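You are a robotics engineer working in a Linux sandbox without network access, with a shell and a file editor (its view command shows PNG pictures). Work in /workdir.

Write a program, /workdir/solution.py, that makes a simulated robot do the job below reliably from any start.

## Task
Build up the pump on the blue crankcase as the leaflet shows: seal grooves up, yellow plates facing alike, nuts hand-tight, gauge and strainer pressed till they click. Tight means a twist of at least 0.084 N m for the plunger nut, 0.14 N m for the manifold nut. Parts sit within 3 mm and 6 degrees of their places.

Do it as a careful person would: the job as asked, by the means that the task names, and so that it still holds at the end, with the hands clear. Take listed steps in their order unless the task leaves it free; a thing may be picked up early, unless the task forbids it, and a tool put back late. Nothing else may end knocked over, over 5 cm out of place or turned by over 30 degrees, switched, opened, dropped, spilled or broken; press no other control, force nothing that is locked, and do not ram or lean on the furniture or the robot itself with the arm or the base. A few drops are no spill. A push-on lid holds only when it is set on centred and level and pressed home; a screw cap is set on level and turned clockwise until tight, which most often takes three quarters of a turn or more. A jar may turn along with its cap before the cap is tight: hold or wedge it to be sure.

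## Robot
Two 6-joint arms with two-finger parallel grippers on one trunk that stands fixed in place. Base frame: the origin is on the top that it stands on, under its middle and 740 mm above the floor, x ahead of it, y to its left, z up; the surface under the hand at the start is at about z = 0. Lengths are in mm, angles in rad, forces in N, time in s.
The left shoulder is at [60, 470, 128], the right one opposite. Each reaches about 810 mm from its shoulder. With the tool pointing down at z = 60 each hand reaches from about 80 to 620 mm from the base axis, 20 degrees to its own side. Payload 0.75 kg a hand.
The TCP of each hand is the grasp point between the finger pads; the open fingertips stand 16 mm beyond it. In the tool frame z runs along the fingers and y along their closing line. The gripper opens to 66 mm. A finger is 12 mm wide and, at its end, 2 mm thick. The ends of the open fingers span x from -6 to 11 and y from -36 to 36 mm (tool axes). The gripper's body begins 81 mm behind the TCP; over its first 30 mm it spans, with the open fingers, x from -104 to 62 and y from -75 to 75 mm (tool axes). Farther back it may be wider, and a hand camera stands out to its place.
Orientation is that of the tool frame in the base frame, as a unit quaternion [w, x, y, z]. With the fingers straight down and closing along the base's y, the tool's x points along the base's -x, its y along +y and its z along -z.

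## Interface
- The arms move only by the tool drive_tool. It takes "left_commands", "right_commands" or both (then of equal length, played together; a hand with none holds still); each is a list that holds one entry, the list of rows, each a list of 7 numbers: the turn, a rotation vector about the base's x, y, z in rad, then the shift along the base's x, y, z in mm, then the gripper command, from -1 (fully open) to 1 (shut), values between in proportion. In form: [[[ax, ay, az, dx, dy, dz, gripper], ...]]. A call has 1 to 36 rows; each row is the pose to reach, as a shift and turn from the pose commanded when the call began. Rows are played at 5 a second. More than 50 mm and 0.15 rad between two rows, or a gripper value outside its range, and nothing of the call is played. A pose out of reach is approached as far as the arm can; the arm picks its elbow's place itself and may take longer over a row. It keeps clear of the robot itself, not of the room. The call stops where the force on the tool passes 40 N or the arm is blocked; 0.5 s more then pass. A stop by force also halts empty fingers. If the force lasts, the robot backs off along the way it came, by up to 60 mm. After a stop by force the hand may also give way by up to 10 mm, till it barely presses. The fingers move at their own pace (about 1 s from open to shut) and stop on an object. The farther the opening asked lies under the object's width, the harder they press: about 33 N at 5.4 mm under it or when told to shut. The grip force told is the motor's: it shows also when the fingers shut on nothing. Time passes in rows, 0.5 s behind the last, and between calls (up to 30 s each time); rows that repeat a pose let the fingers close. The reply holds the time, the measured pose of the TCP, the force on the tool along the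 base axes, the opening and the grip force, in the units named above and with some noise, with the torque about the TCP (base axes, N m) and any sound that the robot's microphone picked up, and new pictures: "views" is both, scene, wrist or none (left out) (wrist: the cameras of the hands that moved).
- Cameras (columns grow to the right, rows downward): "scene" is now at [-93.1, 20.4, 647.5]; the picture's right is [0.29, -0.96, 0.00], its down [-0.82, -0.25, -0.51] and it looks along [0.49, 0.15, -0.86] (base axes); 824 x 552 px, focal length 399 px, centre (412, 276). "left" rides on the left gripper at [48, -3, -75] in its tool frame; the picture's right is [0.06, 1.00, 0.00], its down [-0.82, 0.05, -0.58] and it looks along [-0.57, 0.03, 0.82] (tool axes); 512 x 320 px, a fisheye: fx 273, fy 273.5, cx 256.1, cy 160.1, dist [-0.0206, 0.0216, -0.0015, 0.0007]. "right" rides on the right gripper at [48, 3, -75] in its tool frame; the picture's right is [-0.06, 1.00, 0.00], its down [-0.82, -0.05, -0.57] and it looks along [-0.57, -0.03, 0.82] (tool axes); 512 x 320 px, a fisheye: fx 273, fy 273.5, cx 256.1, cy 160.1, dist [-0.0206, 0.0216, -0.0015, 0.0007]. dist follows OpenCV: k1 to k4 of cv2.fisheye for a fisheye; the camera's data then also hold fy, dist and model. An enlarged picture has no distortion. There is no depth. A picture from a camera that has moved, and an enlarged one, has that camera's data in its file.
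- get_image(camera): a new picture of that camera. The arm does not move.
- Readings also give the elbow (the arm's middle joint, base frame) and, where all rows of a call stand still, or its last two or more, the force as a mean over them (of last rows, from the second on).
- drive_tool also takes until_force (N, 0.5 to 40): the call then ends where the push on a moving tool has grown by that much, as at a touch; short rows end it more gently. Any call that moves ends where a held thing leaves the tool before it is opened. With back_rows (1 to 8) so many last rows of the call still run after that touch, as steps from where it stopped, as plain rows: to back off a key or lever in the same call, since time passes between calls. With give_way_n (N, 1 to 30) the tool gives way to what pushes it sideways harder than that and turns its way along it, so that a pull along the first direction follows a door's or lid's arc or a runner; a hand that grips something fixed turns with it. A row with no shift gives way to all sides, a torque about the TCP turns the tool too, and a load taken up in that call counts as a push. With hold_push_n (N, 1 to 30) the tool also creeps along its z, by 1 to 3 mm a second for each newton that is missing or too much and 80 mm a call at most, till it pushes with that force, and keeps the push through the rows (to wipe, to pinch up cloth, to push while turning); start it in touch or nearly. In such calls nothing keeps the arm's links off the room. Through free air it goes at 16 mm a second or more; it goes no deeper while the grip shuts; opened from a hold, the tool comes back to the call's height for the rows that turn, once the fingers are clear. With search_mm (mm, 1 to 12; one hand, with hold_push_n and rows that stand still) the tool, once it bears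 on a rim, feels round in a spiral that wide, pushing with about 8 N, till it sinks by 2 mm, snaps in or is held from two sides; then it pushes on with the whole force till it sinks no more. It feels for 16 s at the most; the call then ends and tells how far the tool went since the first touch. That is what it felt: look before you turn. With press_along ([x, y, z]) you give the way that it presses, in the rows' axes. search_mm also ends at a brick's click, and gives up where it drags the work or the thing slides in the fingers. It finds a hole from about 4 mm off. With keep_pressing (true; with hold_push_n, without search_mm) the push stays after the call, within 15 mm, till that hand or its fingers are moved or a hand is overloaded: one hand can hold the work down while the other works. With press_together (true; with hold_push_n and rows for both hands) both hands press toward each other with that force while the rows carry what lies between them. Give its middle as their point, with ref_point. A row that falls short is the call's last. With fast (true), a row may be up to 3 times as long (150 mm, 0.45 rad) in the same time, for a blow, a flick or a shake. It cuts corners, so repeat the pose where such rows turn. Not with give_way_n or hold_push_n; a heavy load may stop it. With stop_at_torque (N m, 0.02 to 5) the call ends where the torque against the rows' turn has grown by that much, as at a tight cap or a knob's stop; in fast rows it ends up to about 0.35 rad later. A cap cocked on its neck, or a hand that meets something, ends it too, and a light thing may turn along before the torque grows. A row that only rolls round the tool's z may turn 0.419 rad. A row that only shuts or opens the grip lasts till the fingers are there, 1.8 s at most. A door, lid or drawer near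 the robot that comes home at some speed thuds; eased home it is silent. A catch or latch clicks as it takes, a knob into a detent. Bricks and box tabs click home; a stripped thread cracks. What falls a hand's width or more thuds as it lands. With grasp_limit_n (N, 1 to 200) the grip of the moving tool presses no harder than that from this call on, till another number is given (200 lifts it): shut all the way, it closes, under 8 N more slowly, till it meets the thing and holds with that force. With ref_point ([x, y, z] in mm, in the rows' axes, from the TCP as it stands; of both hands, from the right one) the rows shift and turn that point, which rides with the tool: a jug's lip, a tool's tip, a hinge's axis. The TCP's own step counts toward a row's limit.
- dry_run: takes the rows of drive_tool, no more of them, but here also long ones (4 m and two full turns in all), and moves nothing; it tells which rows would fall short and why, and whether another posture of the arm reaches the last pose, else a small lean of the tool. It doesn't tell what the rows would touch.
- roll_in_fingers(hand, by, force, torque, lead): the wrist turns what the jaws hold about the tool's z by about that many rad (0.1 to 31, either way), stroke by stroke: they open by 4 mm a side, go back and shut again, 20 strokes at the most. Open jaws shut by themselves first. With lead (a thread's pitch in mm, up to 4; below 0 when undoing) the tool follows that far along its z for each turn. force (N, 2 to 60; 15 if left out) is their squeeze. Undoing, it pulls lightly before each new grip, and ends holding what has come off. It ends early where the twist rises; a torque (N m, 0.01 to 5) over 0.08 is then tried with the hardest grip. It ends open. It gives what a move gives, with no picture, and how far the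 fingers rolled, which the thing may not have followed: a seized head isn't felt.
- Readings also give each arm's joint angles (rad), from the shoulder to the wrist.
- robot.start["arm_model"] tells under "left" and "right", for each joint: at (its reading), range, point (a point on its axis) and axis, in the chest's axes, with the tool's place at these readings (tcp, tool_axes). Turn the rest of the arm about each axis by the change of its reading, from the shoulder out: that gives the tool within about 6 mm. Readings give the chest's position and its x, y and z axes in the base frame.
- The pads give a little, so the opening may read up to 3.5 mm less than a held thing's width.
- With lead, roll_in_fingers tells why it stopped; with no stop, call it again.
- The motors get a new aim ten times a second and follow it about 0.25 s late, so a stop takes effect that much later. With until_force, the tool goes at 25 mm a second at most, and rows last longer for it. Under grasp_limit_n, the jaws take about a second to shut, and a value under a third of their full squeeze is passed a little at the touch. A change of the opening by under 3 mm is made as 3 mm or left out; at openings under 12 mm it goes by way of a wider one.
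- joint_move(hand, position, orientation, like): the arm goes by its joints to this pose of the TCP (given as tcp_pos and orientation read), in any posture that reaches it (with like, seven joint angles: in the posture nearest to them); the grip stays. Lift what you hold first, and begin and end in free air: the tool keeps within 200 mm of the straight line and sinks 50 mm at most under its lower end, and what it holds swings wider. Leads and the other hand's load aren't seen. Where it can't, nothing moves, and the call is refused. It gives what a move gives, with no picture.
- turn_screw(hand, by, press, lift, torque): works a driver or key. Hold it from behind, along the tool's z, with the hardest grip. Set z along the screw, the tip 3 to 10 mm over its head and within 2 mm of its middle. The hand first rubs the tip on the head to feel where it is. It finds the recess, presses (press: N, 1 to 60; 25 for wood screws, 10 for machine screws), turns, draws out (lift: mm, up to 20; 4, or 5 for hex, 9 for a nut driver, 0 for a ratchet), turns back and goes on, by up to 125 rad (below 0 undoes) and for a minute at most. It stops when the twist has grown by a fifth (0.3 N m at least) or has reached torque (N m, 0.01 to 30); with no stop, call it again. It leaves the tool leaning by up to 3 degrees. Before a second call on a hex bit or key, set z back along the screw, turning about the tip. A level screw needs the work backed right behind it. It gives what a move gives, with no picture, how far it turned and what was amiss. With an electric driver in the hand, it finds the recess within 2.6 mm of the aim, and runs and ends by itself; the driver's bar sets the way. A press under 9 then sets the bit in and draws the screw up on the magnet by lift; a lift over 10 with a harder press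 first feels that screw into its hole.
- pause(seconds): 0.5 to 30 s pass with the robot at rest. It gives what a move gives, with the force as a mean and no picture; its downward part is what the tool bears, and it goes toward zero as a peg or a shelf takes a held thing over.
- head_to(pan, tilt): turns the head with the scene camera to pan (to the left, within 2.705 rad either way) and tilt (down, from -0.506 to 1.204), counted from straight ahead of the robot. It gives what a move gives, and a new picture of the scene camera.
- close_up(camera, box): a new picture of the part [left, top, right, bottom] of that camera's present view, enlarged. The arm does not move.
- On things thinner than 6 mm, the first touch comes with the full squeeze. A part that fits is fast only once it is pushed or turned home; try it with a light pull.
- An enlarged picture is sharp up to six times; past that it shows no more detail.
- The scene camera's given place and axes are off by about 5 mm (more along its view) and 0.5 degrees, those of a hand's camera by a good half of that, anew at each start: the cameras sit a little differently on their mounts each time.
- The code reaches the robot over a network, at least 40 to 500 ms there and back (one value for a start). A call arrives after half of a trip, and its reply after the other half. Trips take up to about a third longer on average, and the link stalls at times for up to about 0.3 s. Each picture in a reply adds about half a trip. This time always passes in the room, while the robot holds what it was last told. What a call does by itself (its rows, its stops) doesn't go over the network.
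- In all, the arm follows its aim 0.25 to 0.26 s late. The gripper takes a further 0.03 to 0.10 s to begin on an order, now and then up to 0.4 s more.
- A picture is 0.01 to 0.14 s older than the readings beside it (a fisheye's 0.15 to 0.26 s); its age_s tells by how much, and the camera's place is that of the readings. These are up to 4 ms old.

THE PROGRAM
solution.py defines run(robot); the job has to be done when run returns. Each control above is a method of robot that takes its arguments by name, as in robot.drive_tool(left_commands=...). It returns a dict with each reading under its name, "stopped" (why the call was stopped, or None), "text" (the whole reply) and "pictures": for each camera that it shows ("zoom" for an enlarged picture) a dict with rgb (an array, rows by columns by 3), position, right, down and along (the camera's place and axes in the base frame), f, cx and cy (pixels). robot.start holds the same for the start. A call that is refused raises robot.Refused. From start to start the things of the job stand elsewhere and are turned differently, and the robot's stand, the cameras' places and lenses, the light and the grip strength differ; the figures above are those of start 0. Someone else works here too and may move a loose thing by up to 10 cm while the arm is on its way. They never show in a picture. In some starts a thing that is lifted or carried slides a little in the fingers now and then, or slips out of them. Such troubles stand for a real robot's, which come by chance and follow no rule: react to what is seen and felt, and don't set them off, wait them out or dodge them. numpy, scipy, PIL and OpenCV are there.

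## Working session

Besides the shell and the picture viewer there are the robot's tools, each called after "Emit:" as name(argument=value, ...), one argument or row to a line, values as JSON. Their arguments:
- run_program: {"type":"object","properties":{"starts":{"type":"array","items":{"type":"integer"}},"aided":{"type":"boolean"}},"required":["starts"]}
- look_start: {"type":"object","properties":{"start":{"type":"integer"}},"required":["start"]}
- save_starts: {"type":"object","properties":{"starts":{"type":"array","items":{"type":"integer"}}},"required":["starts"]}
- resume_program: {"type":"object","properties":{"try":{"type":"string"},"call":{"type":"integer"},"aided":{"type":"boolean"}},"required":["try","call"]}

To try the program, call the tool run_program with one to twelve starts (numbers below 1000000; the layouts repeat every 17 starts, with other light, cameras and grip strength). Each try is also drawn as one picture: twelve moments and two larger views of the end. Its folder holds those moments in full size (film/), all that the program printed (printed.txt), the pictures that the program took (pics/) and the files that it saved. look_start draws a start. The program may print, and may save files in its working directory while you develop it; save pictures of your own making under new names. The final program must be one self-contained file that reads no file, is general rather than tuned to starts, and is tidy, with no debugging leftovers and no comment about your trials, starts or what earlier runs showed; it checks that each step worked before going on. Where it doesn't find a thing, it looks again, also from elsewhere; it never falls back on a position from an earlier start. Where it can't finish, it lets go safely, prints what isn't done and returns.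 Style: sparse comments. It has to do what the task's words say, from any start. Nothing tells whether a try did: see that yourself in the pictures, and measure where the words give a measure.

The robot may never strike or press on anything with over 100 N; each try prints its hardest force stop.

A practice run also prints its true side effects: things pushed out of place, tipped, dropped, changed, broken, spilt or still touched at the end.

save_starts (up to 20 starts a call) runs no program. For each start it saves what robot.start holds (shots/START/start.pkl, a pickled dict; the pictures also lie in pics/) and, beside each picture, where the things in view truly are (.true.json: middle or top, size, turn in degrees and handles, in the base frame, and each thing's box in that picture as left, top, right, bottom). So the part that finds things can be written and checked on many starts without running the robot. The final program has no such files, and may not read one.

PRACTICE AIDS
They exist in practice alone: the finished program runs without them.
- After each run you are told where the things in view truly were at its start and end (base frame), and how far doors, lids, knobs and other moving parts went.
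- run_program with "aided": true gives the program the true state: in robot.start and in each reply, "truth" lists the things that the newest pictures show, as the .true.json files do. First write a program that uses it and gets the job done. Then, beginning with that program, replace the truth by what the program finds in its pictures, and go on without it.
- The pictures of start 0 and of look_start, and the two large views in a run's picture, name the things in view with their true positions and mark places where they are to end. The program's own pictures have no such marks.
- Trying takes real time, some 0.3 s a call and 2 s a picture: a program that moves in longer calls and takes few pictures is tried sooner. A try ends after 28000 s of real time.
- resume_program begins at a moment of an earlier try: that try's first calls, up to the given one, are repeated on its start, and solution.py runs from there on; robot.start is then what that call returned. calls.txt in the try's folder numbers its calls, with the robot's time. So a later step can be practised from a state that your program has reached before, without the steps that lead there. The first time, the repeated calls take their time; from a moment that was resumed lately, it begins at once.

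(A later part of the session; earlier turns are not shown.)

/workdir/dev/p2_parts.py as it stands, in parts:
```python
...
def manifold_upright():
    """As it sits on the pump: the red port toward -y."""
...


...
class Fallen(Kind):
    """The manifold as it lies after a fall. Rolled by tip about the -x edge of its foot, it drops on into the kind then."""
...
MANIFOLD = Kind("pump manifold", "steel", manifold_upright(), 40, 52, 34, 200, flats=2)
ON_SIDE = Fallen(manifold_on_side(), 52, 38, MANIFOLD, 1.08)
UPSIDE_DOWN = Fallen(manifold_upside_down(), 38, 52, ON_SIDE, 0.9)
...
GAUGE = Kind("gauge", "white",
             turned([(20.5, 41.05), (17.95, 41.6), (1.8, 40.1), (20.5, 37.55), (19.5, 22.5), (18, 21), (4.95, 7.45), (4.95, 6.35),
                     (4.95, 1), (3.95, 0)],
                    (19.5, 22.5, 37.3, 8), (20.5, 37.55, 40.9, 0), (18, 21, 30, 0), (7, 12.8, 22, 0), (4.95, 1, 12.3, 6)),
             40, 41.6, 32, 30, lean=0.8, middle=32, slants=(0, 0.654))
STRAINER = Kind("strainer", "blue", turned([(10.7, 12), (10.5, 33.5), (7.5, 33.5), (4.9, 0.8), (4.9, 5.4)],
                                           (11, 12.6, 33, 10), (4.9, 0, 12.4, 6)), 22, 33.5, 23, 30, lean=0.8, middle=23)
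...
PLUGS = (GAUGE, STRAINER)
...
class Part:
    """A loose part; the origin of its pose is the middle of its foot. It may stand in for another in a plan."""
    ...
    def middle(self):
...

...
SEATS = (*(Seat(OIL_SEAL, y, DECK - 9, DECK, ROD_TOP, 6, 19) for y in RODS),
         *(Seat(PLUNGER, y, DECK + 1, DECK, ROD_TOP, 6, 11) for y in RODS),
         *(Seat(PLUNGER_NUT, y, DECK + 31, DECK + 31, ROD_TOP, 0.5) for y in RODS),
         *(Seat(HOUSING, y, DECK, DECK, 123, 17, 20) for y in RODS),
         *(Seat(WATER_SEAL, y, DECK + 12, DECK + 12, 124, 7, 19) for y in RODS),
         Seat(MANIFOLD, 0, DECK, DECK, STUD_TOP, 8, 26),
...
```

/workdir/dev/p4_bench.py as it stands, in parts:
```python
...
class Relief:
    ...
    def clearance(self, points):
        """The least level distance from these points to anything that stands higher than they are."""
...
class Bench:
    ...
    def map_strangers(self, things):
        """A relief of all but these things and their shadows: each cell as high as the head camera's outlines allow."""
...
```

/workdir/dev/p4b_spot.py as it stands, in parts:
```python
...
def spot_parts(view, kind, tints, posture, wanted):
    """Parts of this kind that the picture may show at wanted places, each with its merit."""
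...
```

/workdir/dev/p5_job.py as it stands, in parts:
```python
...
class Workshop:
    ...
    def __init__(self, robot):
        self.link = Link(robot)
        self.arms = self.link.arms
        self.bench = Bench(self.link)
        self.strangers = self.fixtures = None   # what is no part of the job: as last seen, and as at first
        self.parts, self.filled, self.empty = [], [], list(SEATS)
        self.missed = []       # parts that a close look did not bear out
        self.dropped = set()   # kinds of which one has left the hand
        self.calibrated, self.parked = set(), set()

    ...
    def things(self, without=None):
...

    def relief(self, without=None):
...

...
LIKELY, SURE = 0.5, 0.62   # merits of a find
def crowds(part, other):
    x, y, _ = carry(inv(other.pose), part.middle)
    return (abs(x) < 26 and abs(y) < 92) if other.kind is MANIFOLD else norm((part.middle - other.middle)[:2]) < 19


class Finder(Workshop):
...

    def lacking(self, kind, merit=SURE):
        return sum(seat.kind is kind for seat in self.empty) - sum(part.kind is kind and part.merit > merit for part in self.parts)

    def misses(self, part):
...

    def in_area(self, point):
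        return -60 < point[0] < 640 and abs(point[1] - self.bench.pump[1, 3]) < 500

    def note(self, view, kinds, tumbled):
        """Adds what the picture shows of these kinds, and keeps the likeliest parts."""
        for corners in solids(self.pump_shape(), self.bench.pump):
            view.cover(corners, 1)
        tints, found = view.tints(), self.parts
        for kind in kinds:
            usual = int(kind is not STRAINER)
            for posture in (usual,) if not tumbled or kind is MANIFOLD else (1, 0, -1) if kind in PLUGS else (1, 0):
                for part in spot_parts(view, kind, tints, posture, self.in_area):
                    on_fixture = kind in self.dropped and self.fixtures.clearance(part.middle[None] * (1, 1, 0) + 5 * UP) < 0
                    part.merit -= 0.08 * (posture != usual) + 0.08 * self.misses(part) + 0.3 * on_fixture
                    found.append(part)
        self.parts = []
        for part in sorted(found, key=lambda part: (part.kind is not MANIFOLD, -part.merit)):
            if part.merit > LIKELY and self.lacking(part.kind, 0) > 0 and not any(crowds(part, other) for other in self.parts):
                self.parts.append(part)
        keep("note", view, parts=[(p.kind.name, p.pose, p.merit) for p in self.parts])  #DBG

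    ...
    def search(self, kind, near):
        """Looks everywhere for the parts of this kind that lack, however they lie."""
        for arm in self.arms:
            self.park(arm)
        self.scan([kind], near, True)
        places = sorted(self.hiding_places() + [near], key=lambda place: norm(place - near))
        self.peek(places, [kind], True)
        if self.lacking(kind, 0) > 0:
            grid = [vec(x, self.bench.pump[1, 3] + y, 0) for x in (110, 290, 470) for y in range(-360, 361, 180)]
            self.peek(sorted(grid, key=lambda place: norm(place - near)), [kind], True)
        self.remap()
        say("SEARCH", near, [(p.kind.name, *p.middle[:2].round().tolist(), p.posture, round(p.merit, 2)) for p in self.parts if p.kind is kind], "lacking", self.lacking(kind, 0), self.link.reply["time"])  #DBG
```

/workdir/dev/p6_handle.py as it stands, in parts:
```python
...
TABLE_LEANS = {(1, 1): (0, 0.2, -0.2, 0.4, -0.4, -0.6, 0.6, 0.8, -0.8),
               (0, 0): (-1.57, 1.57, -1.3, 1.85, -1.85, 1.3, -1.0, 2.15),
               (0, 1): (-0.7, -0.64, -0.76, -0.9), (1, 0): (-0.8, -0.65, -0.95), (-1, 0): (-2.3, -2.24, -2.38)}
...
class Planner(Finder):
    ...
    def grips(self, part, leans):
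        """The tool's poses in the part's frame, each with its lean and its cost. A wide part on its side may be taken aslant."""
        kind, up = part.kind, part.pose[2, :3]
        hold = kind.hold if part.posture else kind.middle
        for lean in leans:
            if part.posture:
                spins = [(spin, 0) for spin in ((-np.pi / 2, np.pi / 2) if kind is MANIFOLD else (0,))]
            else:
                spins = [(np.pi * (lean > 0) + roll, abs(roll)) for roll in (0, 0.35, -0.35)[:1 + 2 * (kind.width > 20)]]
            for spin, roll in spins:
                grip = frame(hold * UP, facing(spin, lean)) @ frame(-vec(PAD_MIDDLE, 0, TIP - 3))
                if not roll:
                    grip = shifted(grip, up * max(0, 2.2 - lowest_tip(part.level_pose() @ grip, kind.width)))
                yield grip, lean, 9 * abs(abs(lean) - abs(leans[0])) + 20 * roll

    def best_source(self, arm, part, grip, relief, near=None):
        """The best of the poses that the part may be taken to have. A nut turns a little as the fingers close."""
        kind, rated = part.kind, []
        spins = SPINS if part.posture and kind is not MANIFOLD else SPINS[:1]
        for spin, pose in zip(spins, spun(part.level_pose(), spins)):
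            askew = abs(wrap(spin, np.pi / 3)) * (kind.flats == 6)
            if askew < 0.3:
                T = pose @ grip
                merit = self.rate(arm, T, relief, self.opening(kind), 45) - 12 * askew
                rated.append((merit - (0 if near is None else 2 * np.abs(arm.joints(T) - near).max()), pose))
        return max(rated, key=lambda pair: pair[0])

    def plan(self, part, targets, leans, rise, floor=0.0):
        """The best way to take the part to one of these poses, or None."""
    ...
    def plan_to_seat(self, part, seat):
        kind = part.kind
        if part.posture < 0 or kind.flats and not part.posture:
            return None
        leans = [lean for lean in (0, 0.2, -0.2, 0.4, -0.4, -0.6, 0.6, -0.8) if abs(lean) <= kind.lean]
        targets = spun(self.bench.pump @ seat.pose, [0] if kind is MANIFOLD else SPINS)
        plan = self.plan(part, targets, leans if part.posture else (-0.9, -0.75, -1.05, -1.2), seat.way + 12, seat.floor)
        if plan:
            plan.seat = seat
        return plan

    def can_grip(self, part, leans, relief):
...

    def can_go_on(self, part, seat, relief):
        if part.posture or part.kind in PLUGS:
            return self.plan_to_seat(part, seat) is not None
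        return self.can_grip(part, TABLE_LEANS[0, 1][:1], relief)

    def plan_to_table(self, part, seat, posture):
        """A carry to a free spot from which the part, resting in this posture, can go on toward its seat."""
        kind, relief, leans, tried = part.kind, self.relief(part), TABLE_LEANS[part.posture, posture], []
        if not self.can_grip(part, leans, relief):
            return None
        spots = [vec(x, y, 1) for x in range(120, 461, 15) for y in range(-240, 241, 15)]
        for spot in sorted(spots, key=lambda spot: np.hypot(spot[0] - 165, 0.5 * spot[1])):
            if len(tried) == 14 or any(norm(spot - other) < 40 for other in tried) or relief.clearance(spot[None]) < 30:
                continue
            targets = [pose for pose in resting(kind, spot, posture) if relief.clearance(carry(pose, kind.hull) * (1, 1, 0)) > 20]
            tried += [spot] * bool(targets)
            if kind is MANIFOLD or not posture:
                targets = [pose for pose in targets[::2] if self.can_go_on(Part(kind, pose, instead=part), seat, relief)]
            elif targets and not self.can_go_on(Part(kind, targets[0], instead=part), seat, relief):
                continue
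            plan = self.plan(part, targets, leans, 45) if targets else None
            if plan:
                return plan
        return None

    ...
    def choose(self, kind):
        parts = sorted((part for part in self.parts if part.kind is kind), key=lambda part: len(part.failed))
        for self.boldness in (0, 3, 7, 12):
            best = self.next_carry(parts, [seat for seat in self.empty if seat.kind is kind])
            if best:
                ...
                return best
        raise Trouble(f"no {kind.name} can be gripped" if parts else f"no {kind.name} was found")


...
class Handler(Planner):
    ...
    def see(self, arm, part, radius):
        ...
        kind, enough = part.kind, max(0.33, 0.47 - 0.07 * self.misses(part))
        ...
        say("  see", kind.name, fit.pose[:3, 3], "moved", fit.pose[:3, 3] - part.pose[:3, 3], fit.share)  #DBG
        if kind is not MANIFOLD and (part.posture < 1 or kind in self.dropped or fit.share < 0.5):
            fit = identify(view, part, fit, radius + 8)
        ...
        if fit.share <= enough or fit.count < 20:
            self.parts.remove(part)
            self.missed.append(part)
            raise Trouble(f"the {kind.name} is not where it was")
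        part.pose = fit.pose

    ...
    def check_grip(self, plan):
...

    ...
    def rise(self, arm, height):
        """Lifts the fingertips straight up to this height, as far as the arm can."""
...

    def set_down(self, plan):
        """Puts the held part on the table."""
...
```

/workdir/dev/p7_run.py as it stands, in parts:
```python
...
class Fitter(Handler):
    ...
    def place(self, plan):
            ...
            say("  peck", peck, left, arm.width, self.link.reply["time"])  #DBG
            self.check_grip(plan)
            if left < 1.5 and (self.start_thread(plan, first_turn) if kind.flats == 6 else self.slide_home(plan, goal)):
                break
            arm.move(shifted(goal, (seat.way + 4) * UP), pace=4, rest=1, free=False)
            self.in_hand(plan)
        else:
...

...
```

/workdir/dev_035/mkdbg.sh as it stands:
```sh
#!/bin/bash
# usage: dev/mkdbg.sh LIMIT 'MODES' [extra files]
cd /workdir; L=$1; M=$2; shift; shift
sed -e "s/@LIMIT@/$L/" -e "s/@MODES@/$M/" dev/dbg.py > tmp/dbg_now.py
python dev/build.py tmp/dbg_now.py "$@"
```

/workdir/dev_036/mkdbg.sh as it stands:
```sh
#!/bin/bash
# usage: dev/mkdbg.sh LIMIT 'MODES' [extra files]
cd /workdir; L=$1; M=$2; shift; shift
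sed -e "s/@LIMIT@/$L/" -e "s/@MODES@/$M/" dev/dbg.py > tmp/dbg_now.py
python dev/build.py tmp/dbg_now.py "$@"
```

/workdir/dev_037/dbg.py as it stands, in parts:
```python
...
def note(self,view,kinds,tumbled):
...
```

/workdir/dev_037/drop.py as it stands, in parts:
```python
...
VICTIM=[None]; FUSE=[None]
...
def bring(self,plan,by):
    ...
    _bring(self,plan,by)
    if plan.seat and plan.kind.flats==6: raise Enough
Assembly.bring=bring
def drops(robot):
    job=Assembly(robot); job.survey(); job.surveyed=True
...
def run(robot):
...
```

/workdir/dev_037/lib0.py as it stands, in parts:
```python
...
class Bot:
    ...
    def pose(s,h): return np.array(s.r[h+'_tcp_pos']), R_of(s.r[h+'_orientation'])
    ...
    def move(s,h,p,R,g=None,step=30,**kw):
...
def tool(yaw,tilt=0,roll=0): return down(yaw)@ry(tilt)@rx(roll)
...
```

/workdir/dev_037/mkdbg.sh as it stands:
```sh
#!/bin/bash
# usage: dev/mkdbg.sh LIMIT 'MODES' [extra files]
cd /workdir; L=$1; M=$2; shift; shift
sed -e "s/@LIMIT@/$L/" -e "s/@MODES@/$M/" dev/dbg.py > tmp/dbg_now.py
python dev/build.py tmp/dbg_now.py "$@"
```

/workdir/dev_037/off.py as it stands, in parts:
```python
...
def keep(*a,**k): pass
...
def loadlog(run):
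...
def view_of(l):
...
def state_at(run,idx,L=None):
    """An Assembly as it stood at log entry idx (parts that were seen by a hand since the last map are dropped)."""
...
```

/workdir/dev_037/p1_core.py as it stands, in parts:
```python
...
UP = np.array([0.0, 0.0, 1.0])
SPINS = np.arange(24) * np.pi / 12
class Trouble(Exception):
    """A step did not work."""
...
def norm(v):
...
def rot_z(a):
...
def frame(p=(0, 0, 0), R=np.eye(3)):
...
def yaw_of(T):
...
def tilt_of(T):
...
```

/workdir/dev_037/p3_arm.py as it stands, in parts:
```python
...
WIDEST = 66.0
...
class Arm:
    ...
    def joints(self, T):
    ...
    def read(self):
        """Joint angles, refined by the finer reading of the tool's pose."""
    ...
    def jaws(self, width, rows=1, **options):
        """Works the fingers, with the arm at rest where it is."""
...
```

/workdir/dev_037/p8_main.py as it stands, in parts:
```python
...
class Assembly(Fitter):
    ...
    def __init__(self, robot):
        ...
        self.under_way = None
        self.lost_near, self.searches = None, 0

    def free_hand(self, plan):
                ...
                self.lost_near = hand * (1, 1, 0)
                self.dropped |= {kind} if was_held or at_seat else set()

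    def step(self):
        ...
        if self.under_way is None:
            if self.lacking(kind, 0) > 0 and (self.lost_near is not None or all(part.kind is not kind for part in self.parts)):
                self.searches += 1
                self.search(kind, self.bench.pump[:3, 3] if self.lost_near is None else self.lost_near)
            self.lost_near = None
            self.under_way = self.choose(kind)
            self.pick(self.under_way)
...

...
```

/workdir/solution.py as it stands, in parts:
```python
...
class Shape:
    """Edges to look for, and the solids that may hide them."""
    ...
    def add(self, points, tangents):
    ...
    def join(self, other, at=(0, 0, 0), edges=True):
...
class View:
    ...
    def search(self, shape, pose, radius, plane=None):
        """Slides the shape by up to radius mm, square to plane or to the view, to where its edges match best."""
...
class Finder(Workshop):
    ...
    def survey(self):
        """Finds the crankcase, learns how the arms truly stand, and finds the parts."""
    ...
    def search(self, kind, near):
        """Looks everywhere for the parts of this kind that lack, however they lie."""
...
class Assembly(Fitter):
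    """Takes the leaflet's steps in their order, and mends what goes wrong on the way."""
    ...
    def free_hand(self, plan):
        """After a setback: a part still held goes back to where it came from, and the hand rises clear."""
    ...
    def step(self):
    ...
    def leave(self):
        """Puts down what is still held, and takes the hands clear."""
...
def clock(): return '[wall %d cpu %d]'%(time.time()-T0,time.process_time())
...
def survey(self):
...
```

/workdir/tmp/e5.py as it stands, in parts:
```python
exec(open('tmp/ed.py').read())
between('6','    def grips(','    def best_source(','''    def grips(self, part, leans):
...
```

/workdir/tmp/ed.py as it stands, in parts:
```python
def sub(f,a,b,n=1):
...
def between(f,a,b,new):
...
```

```bash
cd /workdir; cat > tmp/e1.py <<'EOF'
exec(open('tmp/ed.py').read())
sub('5','''    return (abs(x) < 26 and abs(y) < 92) if other.kind is MANIFOLD else norm((part.middle - other.middle)[:2]) < 19
''','''    if other.kind.sort is MANIFOLD:
        return abs(x) < other.kind.width / 2 + 6 and abs(y) < 92
    return norm((part.middle - other.middle)[:2]) < 19


def ways_to_rest(kind):
    """The kinds and postures as which a part may be found, the usual one first."""
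    if kind is MANIFOLD:
        return [(MANIFOLD, 1), (ON_SIDE, 1), (UPSIDE_DOWN, 1)]
    return [(kind, posture) for posture in {STRAINER: (0, 1, -1), GAUGE: (1, 0, -1)}.get(kind, (1, 0))]
''')
sub('5','''        return sum(seat.kind is kind for seat in self.empty) - sum(part.kind is kind and part.merit > merit for part in self.parts)
''','''        return sum(seat.kind is kind for seat in self.empty) - sum(part.merit > merit for part in self.known(kind))
''')
sub('5','''    def lacking(self, kind, merit=SURE):''','''    def known(self, kind):
        return [part for part in self.parts if part.kind.sort is kind]

    def lacking(self, kind, merit=SURE):''')
between('5','''            usual = int(kind is not STRAINER)''','''        keep("note"''','''            for rank, (form, posture) in enumerate(ways_to_rest(kind)[:None if tumbled else 1]):
                for part in spot_parts(view, form, tints, posture, self.in_area):
                    fell = kind in self.dropped or form is not kind
                    on_fixture = fell and self.fixtures.clearance(part.middle[None] * (1, 1, 0) + 5 * UP) < 0
                    part.merit -= 0.08 * (rank > 0) + 0.08 * self.misses(part) + 0.3 * on_fixture
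                    found.append(part)
        self.parts = []
        for part in sorted(found, key=lambda part: (part.kind.sort is not MANIFOLD, -part.merit)):
            if part.merit > LIKELY and self.lacking(part.kind.sort, 0) > 0 and not any(crowds(part, other) for other in self.parts):
                self.parts.append(part)
''')
sub('5','for p in self.parts if p.kind is kind], "lacking"','for p in self.known(kind)], [p.kind.width for p in self.known(kind)], "lacking"')
sub('6','((-np.pi / 2, np.pi / 2) if kind is MANIFOLD else (0,))','((-np.pi / 2, np.pi / 2) if kind.sort is MANIFOLD else (0,))')
sub('6','spins = SPINS if part.posture and kind is not MANIFOLD else SPINS[:1]','spins = SPINS if part.posture and kind.sort is not MANIFOLD else SPINS[:1]')
sub('6','''        if part.posture < 0 or kind.flats and not part.posture:''','''        if kind is not seat.kind or part.posture < 0 or kind.flats and not part.posture:''')
sub('6','''        if part.posture or part.kind in PLUGS:
            return self.plan_to_seat(part, seat) is not None
        return self.can_grip(part, TABLE_LEANS[0, 1][:1], relief)
''','''        if part.kind is seat.kind and (part.posture or part.kind in PLUGS):
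            return self.plan_to_seat(part, seat) is not None
        return self.can_grip(part, TABLE_LEANS[part.posture, 1][:1], relief)
''')
sub('6','''        kind, relief, leans, tried = part.kind, self.relief(part), TABLE_LEANS[part.posture, posture], []''','''        kind, relief, leans, tried = part.kind.then, self.relief(part), TABLE_LEANS[part.posture, posture], []''')
sub('6','''            if kind is MANIFOLD or not posture:''','''            if kind.sort is MANIFOLD or not posture:''')
sub('6','''            plan = self.plan(part, targets, leans, 45) if targets else None''','''            plan = self.plan(part, [pose @ part.kind.poised for pose in targets], leans, 45) if targets else None''')
sub('6','''        parts = sorted((part for part in self.parts if part.kind is kind), key=lambda part: len(part.failed))''','''        parts = sorted(self.known(kind), key=lambda part: len(part.failed))''')
sub('6','''        raise Trouble(f"no {kind.name} can be gripped" if parts''','''        self.forget(parts)
        raise Trouble(f"no {kind.name} can be gripped" if parts''')
sub('5','''    def in_area(self, point):''','''    def forget(self, parts):
        self.parts = [part for part in self.parts if part not in parts]
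        self.missed += parts

    def in_area(self, point):''')
sub('6','''            self.parts.remove(part)
            self.missed.append(part)
''','''            self.forget([part])
''')
sub('6','''        if kind is not MANIFOLD and (part.posture < 1''','''        if kind.sort is not MANIFOLD and (part.posture < 1''')
sub('6','''        self.check_grip(plan)
        part.pose, part.reversals = arm.tool() @ plan.held''','''        self.check_grip(plan)
        if plan.kind.then is not plan.kind and tilt_of(plan.target) > 0.5:
            return self.tip_over(plan)
        part.pose, part.reversals = arm.tool() @ plan.held''')
sub('6','''    def set_down(self, plan):''','''    def tip_over(self, plan):
        """Lets a manifold that is poised on an edge sink on to its next face. It is then looked for afresh."""
        plan.held, self.lost_near = None, plan.target[:3, 3] * (1, 1, 0)
        plan.arm.jaws(WIDEST, 2)
        plan.arm.move(plan.arm.tool() @ frame(-45 * UP), pace=4, rest=1, free=False)
        self.rise(plan.arm, MANIFOLD.height + 15)

    def set_down(self, plan):''')
sub('5','''        self.calibrated, self.parked = set(), set()''','''        self.lost_near = None
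        self.calibrated, self.parked = set(), set()''')
sub('8','''        self.lost_near, self.searches = None, 0''','''        self.searches = 0''')
sub('8','{kind} if was_held','{kind.sort} if was_held')
sub('8','''(self.lost_near is not None or all(part.kind is not kind for part in self.parts))''','''(self.lost_near is not None or not self.known(kind))''')
EOF
python tmp/e1.py; cat dev/dbg.py; cat tmp/m3.py; cat dev/off.py
```

```text
import pickle, time, os, re, traceback
np.set_printoptions(precision=2, suppress=True, linewidth=200)
T0=time.time(); LIMIT=float(@LIMIT@)
MODES=@MODES@
def clock(): return '[wall %d cpu %d]'%(time.time()-T0,time.process_time())
def say(*a):
    with open('say.txt','a') as f: print(*[round(float(x),3) if isinstance(x,(float,np.floating)) else x for x in a],file=f)
NKEPT=[0]
def keep(tag,view,**kw):
    with open('log.pkl','ab') as f: pickle.dump(dict(tag=tag,jpg=cv2.imencode('.jpg',view.rgb,[1,95])[1],f=view.f,centre=view.centre,pose=view.pose,q=getattr(view,'q',None),tool=getattr(view,'tool',None),**kw),f)
    if tag not in('note',): say('      #%d %s'%(NKEPT[0],tag))
    NKEPT[0]+=1
def probe_nut(job,plan,left):
    if not PROBE[0]: return
    rest=plan.rest
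    ok=job.inspect(plan,plan.seat.way); say('  PROBE left',left,'seen',plan.high if ok else None); plan.rest=rest
PROBE=[False]
class Counting:
    def __init__(s,robot): s._r=robot; s.start=robot.start; s.n=0
    def __getattr__(s,k):
        if k.startswith('__'): raise AttributeError(k)
        f=getattr(s._r,k)
        if k=='Refused': return f
        def g(**kw):
            if time.time()-T0>LIMIT: say('WALL CLOCK GUARD'); raise SystemExit('wall clock guard')
            s.n+=1; r=f(**kw)
            if r.get('stopped'): say('  STOPPED',s.n,k,r['stopped'])
            odd=[l for l in r.get('text','').split('\n') if l.strip() and not l.startswith(('time','left_','right_','chest','head','left joints','right joints','stopped','stops so far'))]
            if odd and k not in('close_up','get_image','head_to'): say('  TEXT',s.n,k,odd)
            return r
        return g
_survey=Assembly.survey
def survey(self):
    _survey(self)
    m=re.search(r'start(\d+)',os.getcwd()); mode=MODES.get(int(m.group(1))) if m else None
    say('cwd',os.getcwd(),'mode',mode)
    if mode and "drops" not in globals(): self.empty=[SEATS[k] for k in mode]; PROBE[0]=True
Assembly.survey=survey
_note=Assembly.note
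def note(self,view,kinds,tumbled):
    others=[p for p in self.parts if not any(s.kind is p.kind for s in self.empty)]
    _note(self,view,kinds,tumbled); self.parts+=[p for p in others if p not in self.parts]
if MODES: Assembly.note=note
_run=run
def run(robot):
    r=Counting(robot)
    try: _run(r)
    except SystemExit: pass
    except Exception: say(traceback.format_exc()); print(traceback.format_exc()[-1500:])
    import resource; say('END calls',r.n,clock(),'MB',resource.getrusage(0).ru_maxrss//1024)
    print(''.join(l for l in open('say.txt') if l.startswith(('TROUBLE','END','WALL')))[-900:])
exec(open('/workdir/dev/off.py').read())
L=loadlog('037_start109'); ims=[]; job=state_at('037_start109',len(L)-1,L)
last=max(i for i,l in enumerate(L) if l['tag']=='see')
for i in range(last+1,last+28):
    if L[i]['tag']!='note': continue
    v=view_of(L[i]); t0=time.time()
    if v.tool is not None: job.arms[0].mask_fingers(v,66)
    for c in solids(job.pump_shape(), job.bench.pump): v.cover(c,1)
    t=v.tints(); out=[]
    for k,n in ((ON_SIDE,'side'),(UPSIDE_DOWN,'down'),(MANIFOLD,'up')):
        P=sorted(spot_parts(v,k,t,1,job.in_area),key=lambda p:-p.merit)
        out+=[(n,*p.pose[:3,3].round().tolist(),round(yaw_of(p.pose),2),round(float(p.merit),2)) for p in P[:2]]
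        if P and P[0].merit>.4 and k is ON_SIDE: ims.append(draw(v,[(k.shape,P[0].pose,(0,0,255))]))
    print(i,'%.1fs'%(time.time()-t0),out,flush=True)
if ims: sheet(ims,3,500)
# offline helpers: exec this to get the solution's namespace
import os,pickle,json,glob,sys,time
for _f in ('p1_core','p2_parts','p3_arm','p4_bench','p4b_spot','p5_job','p6_handle','p7_run','p8_main'):
    if os.path.exists(f'/workdir/dev/{_f}.py'): exec(compile(open(f'/workdir/dev/{_f}.py').read(),_f,'exec'))
def say(*a): pass
def keep(*a,**k): pass
def clock(): return ''
def probe_nut(*a): pass
np.set_printoptions(precision=2,suppress=True,linewidth=200)
def draw(view,items,k=1,text=None):
    im=cv2.resize(view.rgb[:,:,::-1],None,fx=k,fy=k,interpolation=cv2.INTER_CUBIC)
    for shape,pose,col in items:
        _,uv,_=view.trace(shape,pose)
        if not len(uv): continue
        for p,s in zip(uv,view.shows(uv)):
            if np.abs(p).max()<5000: cv2.circle(im,(int((p[0]+.5)*k*16-8),int((p[1]+.5)*k*16-8)),12,col if s else (128,128,128),-1,cv2.LINE_AA,4)
    if text: cv2.putText(im,text,(3,14),0,.5,(0,255,255),1)
    return im
def sheet(ims,cols,H=None,out='/workdir/tmp/o.png'):
    H=H or ims[0].shape[0]
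    ims=[cv2.resize(i,(int(i.shape[1]*H/i.shape[0]),H),interpolation=cv2.INTER_AREA) for i in ims]
    rows=[np.hstack(ims[k:k+cols]) for k in range(0,len(ims),cols)]; W=max(r.shape[1] for r in rows)
    cv2.imwrite(out,np.vstack([np.pad(r,((0,0),(0,W-r.shape[1]),(0,0))) for r in rows]))
def loadpic(f):
    p=json.load(open(f+'.json')); p['rgb']=cv2.imread(f+'.png')[:,:,::-1].copy(); return p
def loadlog(run):
    L=[]
    with open(f'/workdir/runs/{run}/log.pkl','rb') as f:
        while True:
            try: x=pickle.load(f)
            except Exception: break
            L+=x if isinstance(x,list) else [x]
    return L
def view_of(l):
    v=View(dict(rgb=cv2.imdecode(l['jpg'],1),f=l['f'],cx=l['centre'][0]+.5,cy=l['centre'][1]+.5),l['pose']); v.q,v.tool=l['q'],l['tool']; return v
class FakeRobot:
    def __init__(s,start=0): s.start=pickle.load(open(f'/workdir/shots/{start}/start.pkl','rb'))
def truth(s): return json.load(open(f'/workdir/shots/{s%17}/pics/000_scene.true.json'))['things']
def all_edges(shape,eye):
    h=shape.hides; shape.hides=lambda p,e,slack=.25: np.zeros(len(p),bool)
    P,T=shape.edges(eye); del shape.hides
    return P,T,~shape.hides(P,eye)
def bundle(make,G,items,free,rounds=(8,5,3,2,2),spread=(10,10,10,.1,.1,.1),quiet=False):
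    """items: list of [view,pose,(prior)]; refines the named entries of G"""
    G=dict(G); S=np.diag(1/np.array(spread,float)**2)
    for reach in rounds:
        base=make(G); vs=[make({**G,k:G[k]+1e-4}) for k in free]; A=np.eye(len(free))*.3; b=np.zeros(len(free)); shares=[]
        for it in items:
            view=it[0]; prior=it[2] if len(it)>2 else None
            f=view.fit(base,it[1],spread,prior=prior,reaches=(reach,)); it[1]=f.pose; shares.append(f.share)
            tc=inv(view.pose)@f.pose; eye=inv(tc)[:3,3]; P,T,seen=all_edges(base,eye); loc=carry(tc,P); uv=view.pixels(loc)
            al=view.pixels(carry(tc,P+.01*T))-uv; al/=np.linalg.norm(al,axis=1,keepdims=True)+1e-12; n=np.c_[-al[:,1],al[:,0]]
            off,st=view.nearest_edges(uv,n,reach); w=st*seen*view.shows(uv)/(1+(off/max(.6,reach/2.5))**2)
            pull=(np.c_[n,-(n*loc[:,:2]).sum(1)/loc[:,2]]*view.f/loc[:,2:])@tc[:3,:3]; Jp=np.c_[pull,np.cross(P,pull)]
            Jg=np.array([((lambda Q: Q-P if len(Q)==len(P) else 0*P)(all_edges(v,eye)[0])*pull).sum(1)/1e-4 for v in vs]).T
            Hpp=Jp.T@(Jp*w[:,None])+S; Hpg=Jp.T@(Jg*w[:,None]); K=np.linalg.solve(Hpp,Hpg).T
            gp=Jp.T@(w*off)+(S@nudge_of(inv(f.pose)@prior) if prior is not None else 0)
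            A+=Jg.T@(Jg*w[:,None])-K@Hpg; b+=Jg.T@(w*off)-K@gp
        d=np.linalg.solve(A,b)
        for k,x in zip(free,d): G[k]+=x
    if not quiet: print('share %.3f'%np.mean(shares),{k:(round(float(G[k]),2),round(float(s),2)) for k,s in zip(free,np.sqrt(np.diag(np.linalg.inv(A))))})
    return G
def load_ck(path):
    G=globals()
    class U(pickle.Unpickler):
        def persistent_load(s,i): return G[i[1:]] if i[0]=='C' else [k for k in G.values() if isinstance(k,Kind) and k.name==i[1:]][0]
    return U(open('/workdir/runs/'+path,'rb')).load()[1]
def state_at(run,idx,L=None):
    """An Assembly as it stood at log entry idx (parts that were seen by a hand since the last map are dropped)."""
    L=L or loadlog(run); s=int(run.split('start')[1])%17; job=Assembly(FakeRobot(s)); K={k.name:k for k in KINDS}
    w=max(i for i in range(idx+1) if L[i]['tag']=='wide'); W=L[w]
    job.bench.pump=W['pump']; job.bench.wide=view_of(W); job.strangers=Relief(np.float32(W['heights']))
    for a,e in zip(job.arms,W['errors']): a.errors=e
    job.parts=[Part(K[n],p,m) for n,p,m in W['parts']]; filled=list(W['filled']); last=None
    for l in L[w:idx+1]:
        if l['tag']=='see': last=l
        if l['tag']=='held' and last is not None:
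            job.parts=[p for p in job.parts if norm(p.pose[:3,3]-last['fit'][:3,3])>15]; last=None
        if l['tag']=='seated' and l['seat'] not in filled: filled.append(l['seat'])
    job.filled=[SEATS[k] for k in filled]; job.empty=[x for x in SEATS if x not in job.filled]
    for a in job.arms: a.q=a.joints(frame(a.shoulder+(200,0,172),facing(0))); a.aim=a.q.copy(); job.parked.add(a)
    if L[idx].get('arm'):
        a=job.arms[L[idx]['arm']=='right']; a.q=L[idx]['q']; a.aim=a.q.copy(); a.width=L[idx]['width']; job.parked.discard(a)
    return job
```

```bash
cd /workdir; sed -i 's/not any(s.kind is p.kind for s in self.empty)/not any(s.kind is p.kind.sort for s in self.empty)/' dev/dbg.py
cat > tmp/m4.py <<'EOF'
exec(open('/workdir/dev/off.py').read())
def say(*a): print(*a)
L=loadlog('037_start109'); job=state_at('037_start109',len(L)-1,L); job.fixtures=job.strangers; job.dropped={MANIFOLD}
last=max(i for i,l in enumerate(L) if l['tag']=='see')
job.parts=[p for p in job.parts if p.kind is not MANIFOLD]; job.empty=list(SEATS[15:]); job.filled=list(SEATS[:15])
for i in range(last+1,last+8):
    if L[i]['tag']!='note': continue
    v=view_of(L[i]); t0=time.time(); job.note(v,[MANIFOLD],True)
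    print(i,time.time()-t0,[(p.kind.width,p.pose[:3,3],yaw_of(p.pose),p.merit) for p in job.known(MANIFOLD)])
    if job.lacking(MANIFOLD)<=0: break
job.bench.overview=lambda: job.bench.wide
job.bench.wide.open[3:-3,3:-3]=1
job.strangers=job.bench.map_strangers(job.things())
p=job.known(MANIFOLD)[0]
for kind in (ON_SIDE,UPSIDE_DOWN):
  for yaw in (0,1,2,3,4,5):
    job.parts=[q for q in job.parts if q.kind.sort is not MANIFOLD]+[Part(kind,p.pose@frame(R=rot_z(yaw)),.8)]
    t0=time.time()
    try: pl=job.choose(MANIFOLD); print('   ',kind.width,yaw,'%.1fs'%(time.time()-t0),(pl.target@pl.grip)[:3,2],(pl.target@pl.grip)[:3,3],pl.arm.joints(pl.target@pl.grip))
    except Trouble as t: print(kind.width,yaw,t,time.time()-t0)
EOF
OMP_NUM_THREADS=1 timeout 500 python tmp/m4.py
```

```text
156 2.6123411655426025 [(52, array([120.26,   4.98,   0.18]), -2.97837884921307, np.float64(0.7152379919363503))]
PLAN pump manifold [120.23   4.96  19.18] -> [192.07 -29.37  22.93] right lean 0 merit 15.057441942215231 bold 0 t 0.0 
    52 0 3.5s [ 0.76  0.44 -0.47] [160.87 -51.19  43.2 ] [ 1.74  0.38  2.16 -1.56  0.94 -2.28]
PLAN pump manifold [120.23   4.96  19.18] -> [133.75 -45.    22.93] right lean -0.2 merit 15.017992742674505 bold 0 t 0.0 
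    52 1 3.5s [-0.86  0.2  -0.46] [170.86 -50.82  42.77] [0.94 0.69 1.56 0.93 1.51 2.26]
PLAN pump manifold [120.23   4.96  19.18] -> [133.75 -45.    22.93] right lean -0.2 merit 14.649387526071791 bold 0 t 0.0 
    52 2 3.5s [-0.86  0.2  -0.46] [170.86 -50.82  42.77] [0.94 0.69 1.56 0.93 1.51 2.26]
PLAN pump manifold [120.23   4.96  19.18] -> [180.63 -17.93  22.93] right lean 0 merit 13.159373490750912 bold 0 t 0.0 
    52 3 3.4s [ 0.44  0.76 -0.47] [158.81 -49.13  43.2 ] [ 1.56  0.25  2.42 -2.41  0.65  1.2 ]
PLAN pump manifold [120.23   4.96  19.18] -> [192.07 -29.37  22.93] right lean 0 merit 16.05744194221523 bold 0 t 0.0 
    52 4 3.5s [ 0.76  0.44 -0.47] [160.87 -51.19  43.2 ] [ 1.74  0.38  2.16 -1.56  0.94 -2.28]
PLAN pump manifold [120.23   4.96  19.18] -> [192.07 -29.37  22.93] right lean 0 merit 16.05744194221523 bold 0 t 0.0 
    52 5 3.5s [ 0.76  0.44 -0.47] [160.87 -51.19  43.2 ] [ 1.74  0.38  2.16 -1.56  0.94 -2.28]
PLAN pump manifold [120.22   4.96  26.18] -> [127.19   0.    14.88] right lean -0.6 merit 8.957871952203753 bold 0 t 0.0 
    38 0 0.7s [-0.65  0.56 -0.51] [168.6  -10.06  47.75] [0.99 0.53 1.82 1.22 1.08 2.06]
PLAN pump manifold [120.22   4.96  26.18] -> [127.19   0.    14.88] right lean -0.6 merit 10.94122628333087 bold 0 t 0.0 
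    38 1 0.7s [-0.65  0.56 -0.51] [168.6  -10.06  47.75] [0.99 0.53 1.82 1.22 1.08 2.06]
PLAN pump manifold [120.22   4.96  26.18] -> [183.91 -12.26  14.88] right lean 0 merit 13.821250190697253 bold 0 t 0.0 
    38 2 1.1s [ 0.39  0.68 -0.62] [158.72 -49.27  50.31] [ 1.52  0.16  2.34 -2.06  0.37  0.8 ]
PLAN pump manifold [120.22   4.96  26.18] -> [183.91 -12.26  14.88] right lean 0 merit 13.221250190697251 bold 0 t 0.0 
    38 3 1.0s [ 0.39  0.68 -0.62] [158.72 -49.27  50.31] [ 1.52  0.16  2.34 -2.06  0.37  0.8 ]
PLAN pump manifold [120.22   4.96  26.18] -> [202.81   0.    14.88] right lean -0.8 merit 7.538842867340003 bold 0 t 0.0 
    38 4 0.7s [ 0.55  0.72 -0.43] [163.1  -11.62  46.39] [ 1.61  0.36  2.24 -2.15  0.71 -1.58]
PLAN pump manifold [120.22   4.96  26.18] -> [197.74 -26.09  14.88] right lean 0 merit 16.135501555335626 bold 0 t 0.0 
    38 5 1.0s [ 0.68  0.39 -0.62] [160.73 -51.28  50.31] [ 1.69  0.3   2.12 -1.33  0.8  -2.55]
```

```bash
cd /workdir; python - <<'EOF'
s=open('dev/drop.py').read()
head=s[:s.index('def drops(robot):')].replace("if plan.seat and plan.kind.flats==6: raise Enough","if plan.seat and not LAST[0]: raise Enough")
tail=s[s.index('def run(robot):'):]
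open('dev/drop2.py','w').write(head+'''LAST=[False]
def knock(job,kind):
    part=job.known(MANIFOLD)[0]
    if kind is None: part.kind=Fallen(manifold_upright(),38,52,ON_SIDE,0.9)
    else:
        sh=Shape().join(kind.shape); sh.points=sh.points*(-1,-1,1); sh.tangents=sh.tangents*(-1,-1,1)
        part.kind=Fallen(sh,52,38,UPSIDE_DOWN,1.08); part.pose=part.pose@frame(R=rot_z(np.pi))
    job.step(); job.dropped.add(MANIFOLD)
def drops(robot):
    job=Assembly(robot); job.survey(); job.surveyed=True
    start=int(re.search(r'start(\\d+)',os.getcwd()).group(1)); rng=np.random.default_rng(start)
    job.empty=list(SEATS[15:]); seat=SEATS[15]; VICTIM[0]='pump manifold'
    modes=['drop','down' if start%2 else 'side','drop']
    for mode in modes:
        LAST[0]=mode is modes[-1] and job.dropped and n==n and modes.count(mode)>1 and done>=2 if 'done' in dir() else False
        job.searches=0; why=[]; t0=job.link.reply['time']; res='FAILED'
        try:
            if mode=='drop': ARMED[0]=rng.uniform(.2,.9)
            else:
                knock(job,None)
                if mode=='down':
                    job.search(MANIFOLD,job.lost_near); job.lost_near=None; knock(job,ON_SIDE)
        except Trouble as t: say('RESULT knock failed',t)
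        for n in range(9):
            try:
                job.step(); why.append('ok')
                if seat in job.filled: res='placed'; break
            except Enough: res='brought'; break
            except Trouble as t:
                say('TROUBLE',t,job.link.reply['time'],clock()); why.append(str(t)[-28:])
                if job.searches>=5: break
        say('RESULT',mode,res,len(why),round(job.link.reply['time']-t0),why); ARMED[0]=FUSE[0]=None
        done=done+1 if 'done' in dir() else 1
        if job.under_way:
            try: job.free_hand(job.under_way)
            except Trouble as t: say('cleanup',t)
            job.under_way=None
        job.lost_near=None
        if res!='brought': break
    job.leave()
'''.replace("LAST[0]=mode is modes[-1] and job.dropped and n==n and modes.count(mode)>1 and done>=2 if 'done' in dir() else False","LAST[0]=done==2").replace("done=done+1 if 'done' in dir() else 1","done+=1").replace("    for mode in modes:","    done=0\n    for mode in modes:")+tail)
EOF
tail -48 dev/drop2.py; dev/mkdbg.sh 900 '{}' dev/drop2.py; python -m py_compile solution.py
```

```text
LAST=[False]
def knock(job,kind):
    part=job.known(MANIFOLD)[0]
    if kind is None: part.kind=Fallen(manifold_upright(),38,52,ON_SIDE,0.9)
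    else:
        sh=Shape().join(kind.shape); sh.points=sh.points*(-1,-1,1); sh.tangents=sh.tangents*(-1,-1,1)
        part.kind=Fallen(sh,52,38,UPSIDE_DOWN,1.08); part.pose=part.pose@frame(R=rot_z(np.pi))
    job.step(); job.dropped.add(MANIFOLD)
def drops(robot):
    job=Assembly(robot); job.survey(); job.surveyed=True
    start=int(re.search(r'start(\d+)',os.getcwd()).group(1)); rng=np.random.default_rng(start)
    job.empty=list(SEATS[15:]); seat=SEATS[15]; VICTIM[0]='pump manifold'
    modes=['drop','down' if start%2 else 'side','drop']
    done=0
    for mode in modes:
        LAST[0]=done==2
        job.searches=0; why=[]; t0=job.link.reply['time']; res='FAILED'
        try:
            if mode=='drop': ARMED[0]=rng.uniform(.2,.9)
            else:
                knock(job,None)
                if mode=='down':
                    job.search(MANIFOLD,job.lost_near); job.lost_near=None; knock(job,ON_SIDE)
        except Trouble as t: say('RESULT knock failed',t)
        for n in range(9):
            try:
                job.step(); why.append('ok')
                if seat in job.filled: res='placed'; break
            except Enough: res='brought'; break
            except Trouble as t:
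                say('TROUBLE',t,job.link.reply['time'],clock()); why.append(str(t)[-28:])
                if job.searches>=5: break
        say('RESULT',mode,res,len(why),round(job.link.reply['time']-t0),why); ARMED[0]=FUSE[0]=None
        done+=1
        if job.under_way:
            try: job.free_hand(job.under_way)
            except Trouble as t: say('cleanup',t)
            job.under_way=None
        job.lost_near=None
        if res!='brought': break
    job.leave()
def run(robot):
    r=Counting(robot)
    try: drops(r)
    except SystemExit: pass
    except Exception: say(traceback.format_exc()); print(traceback.format_exc()[-1500:])
    say('END calls',r.n,clock())
    print(' '.join(l.split('[')[0][7:].strip()+';' for l in open('say.txt') if l.startswith(('RESULT','WALL'))))
2341 lines
```

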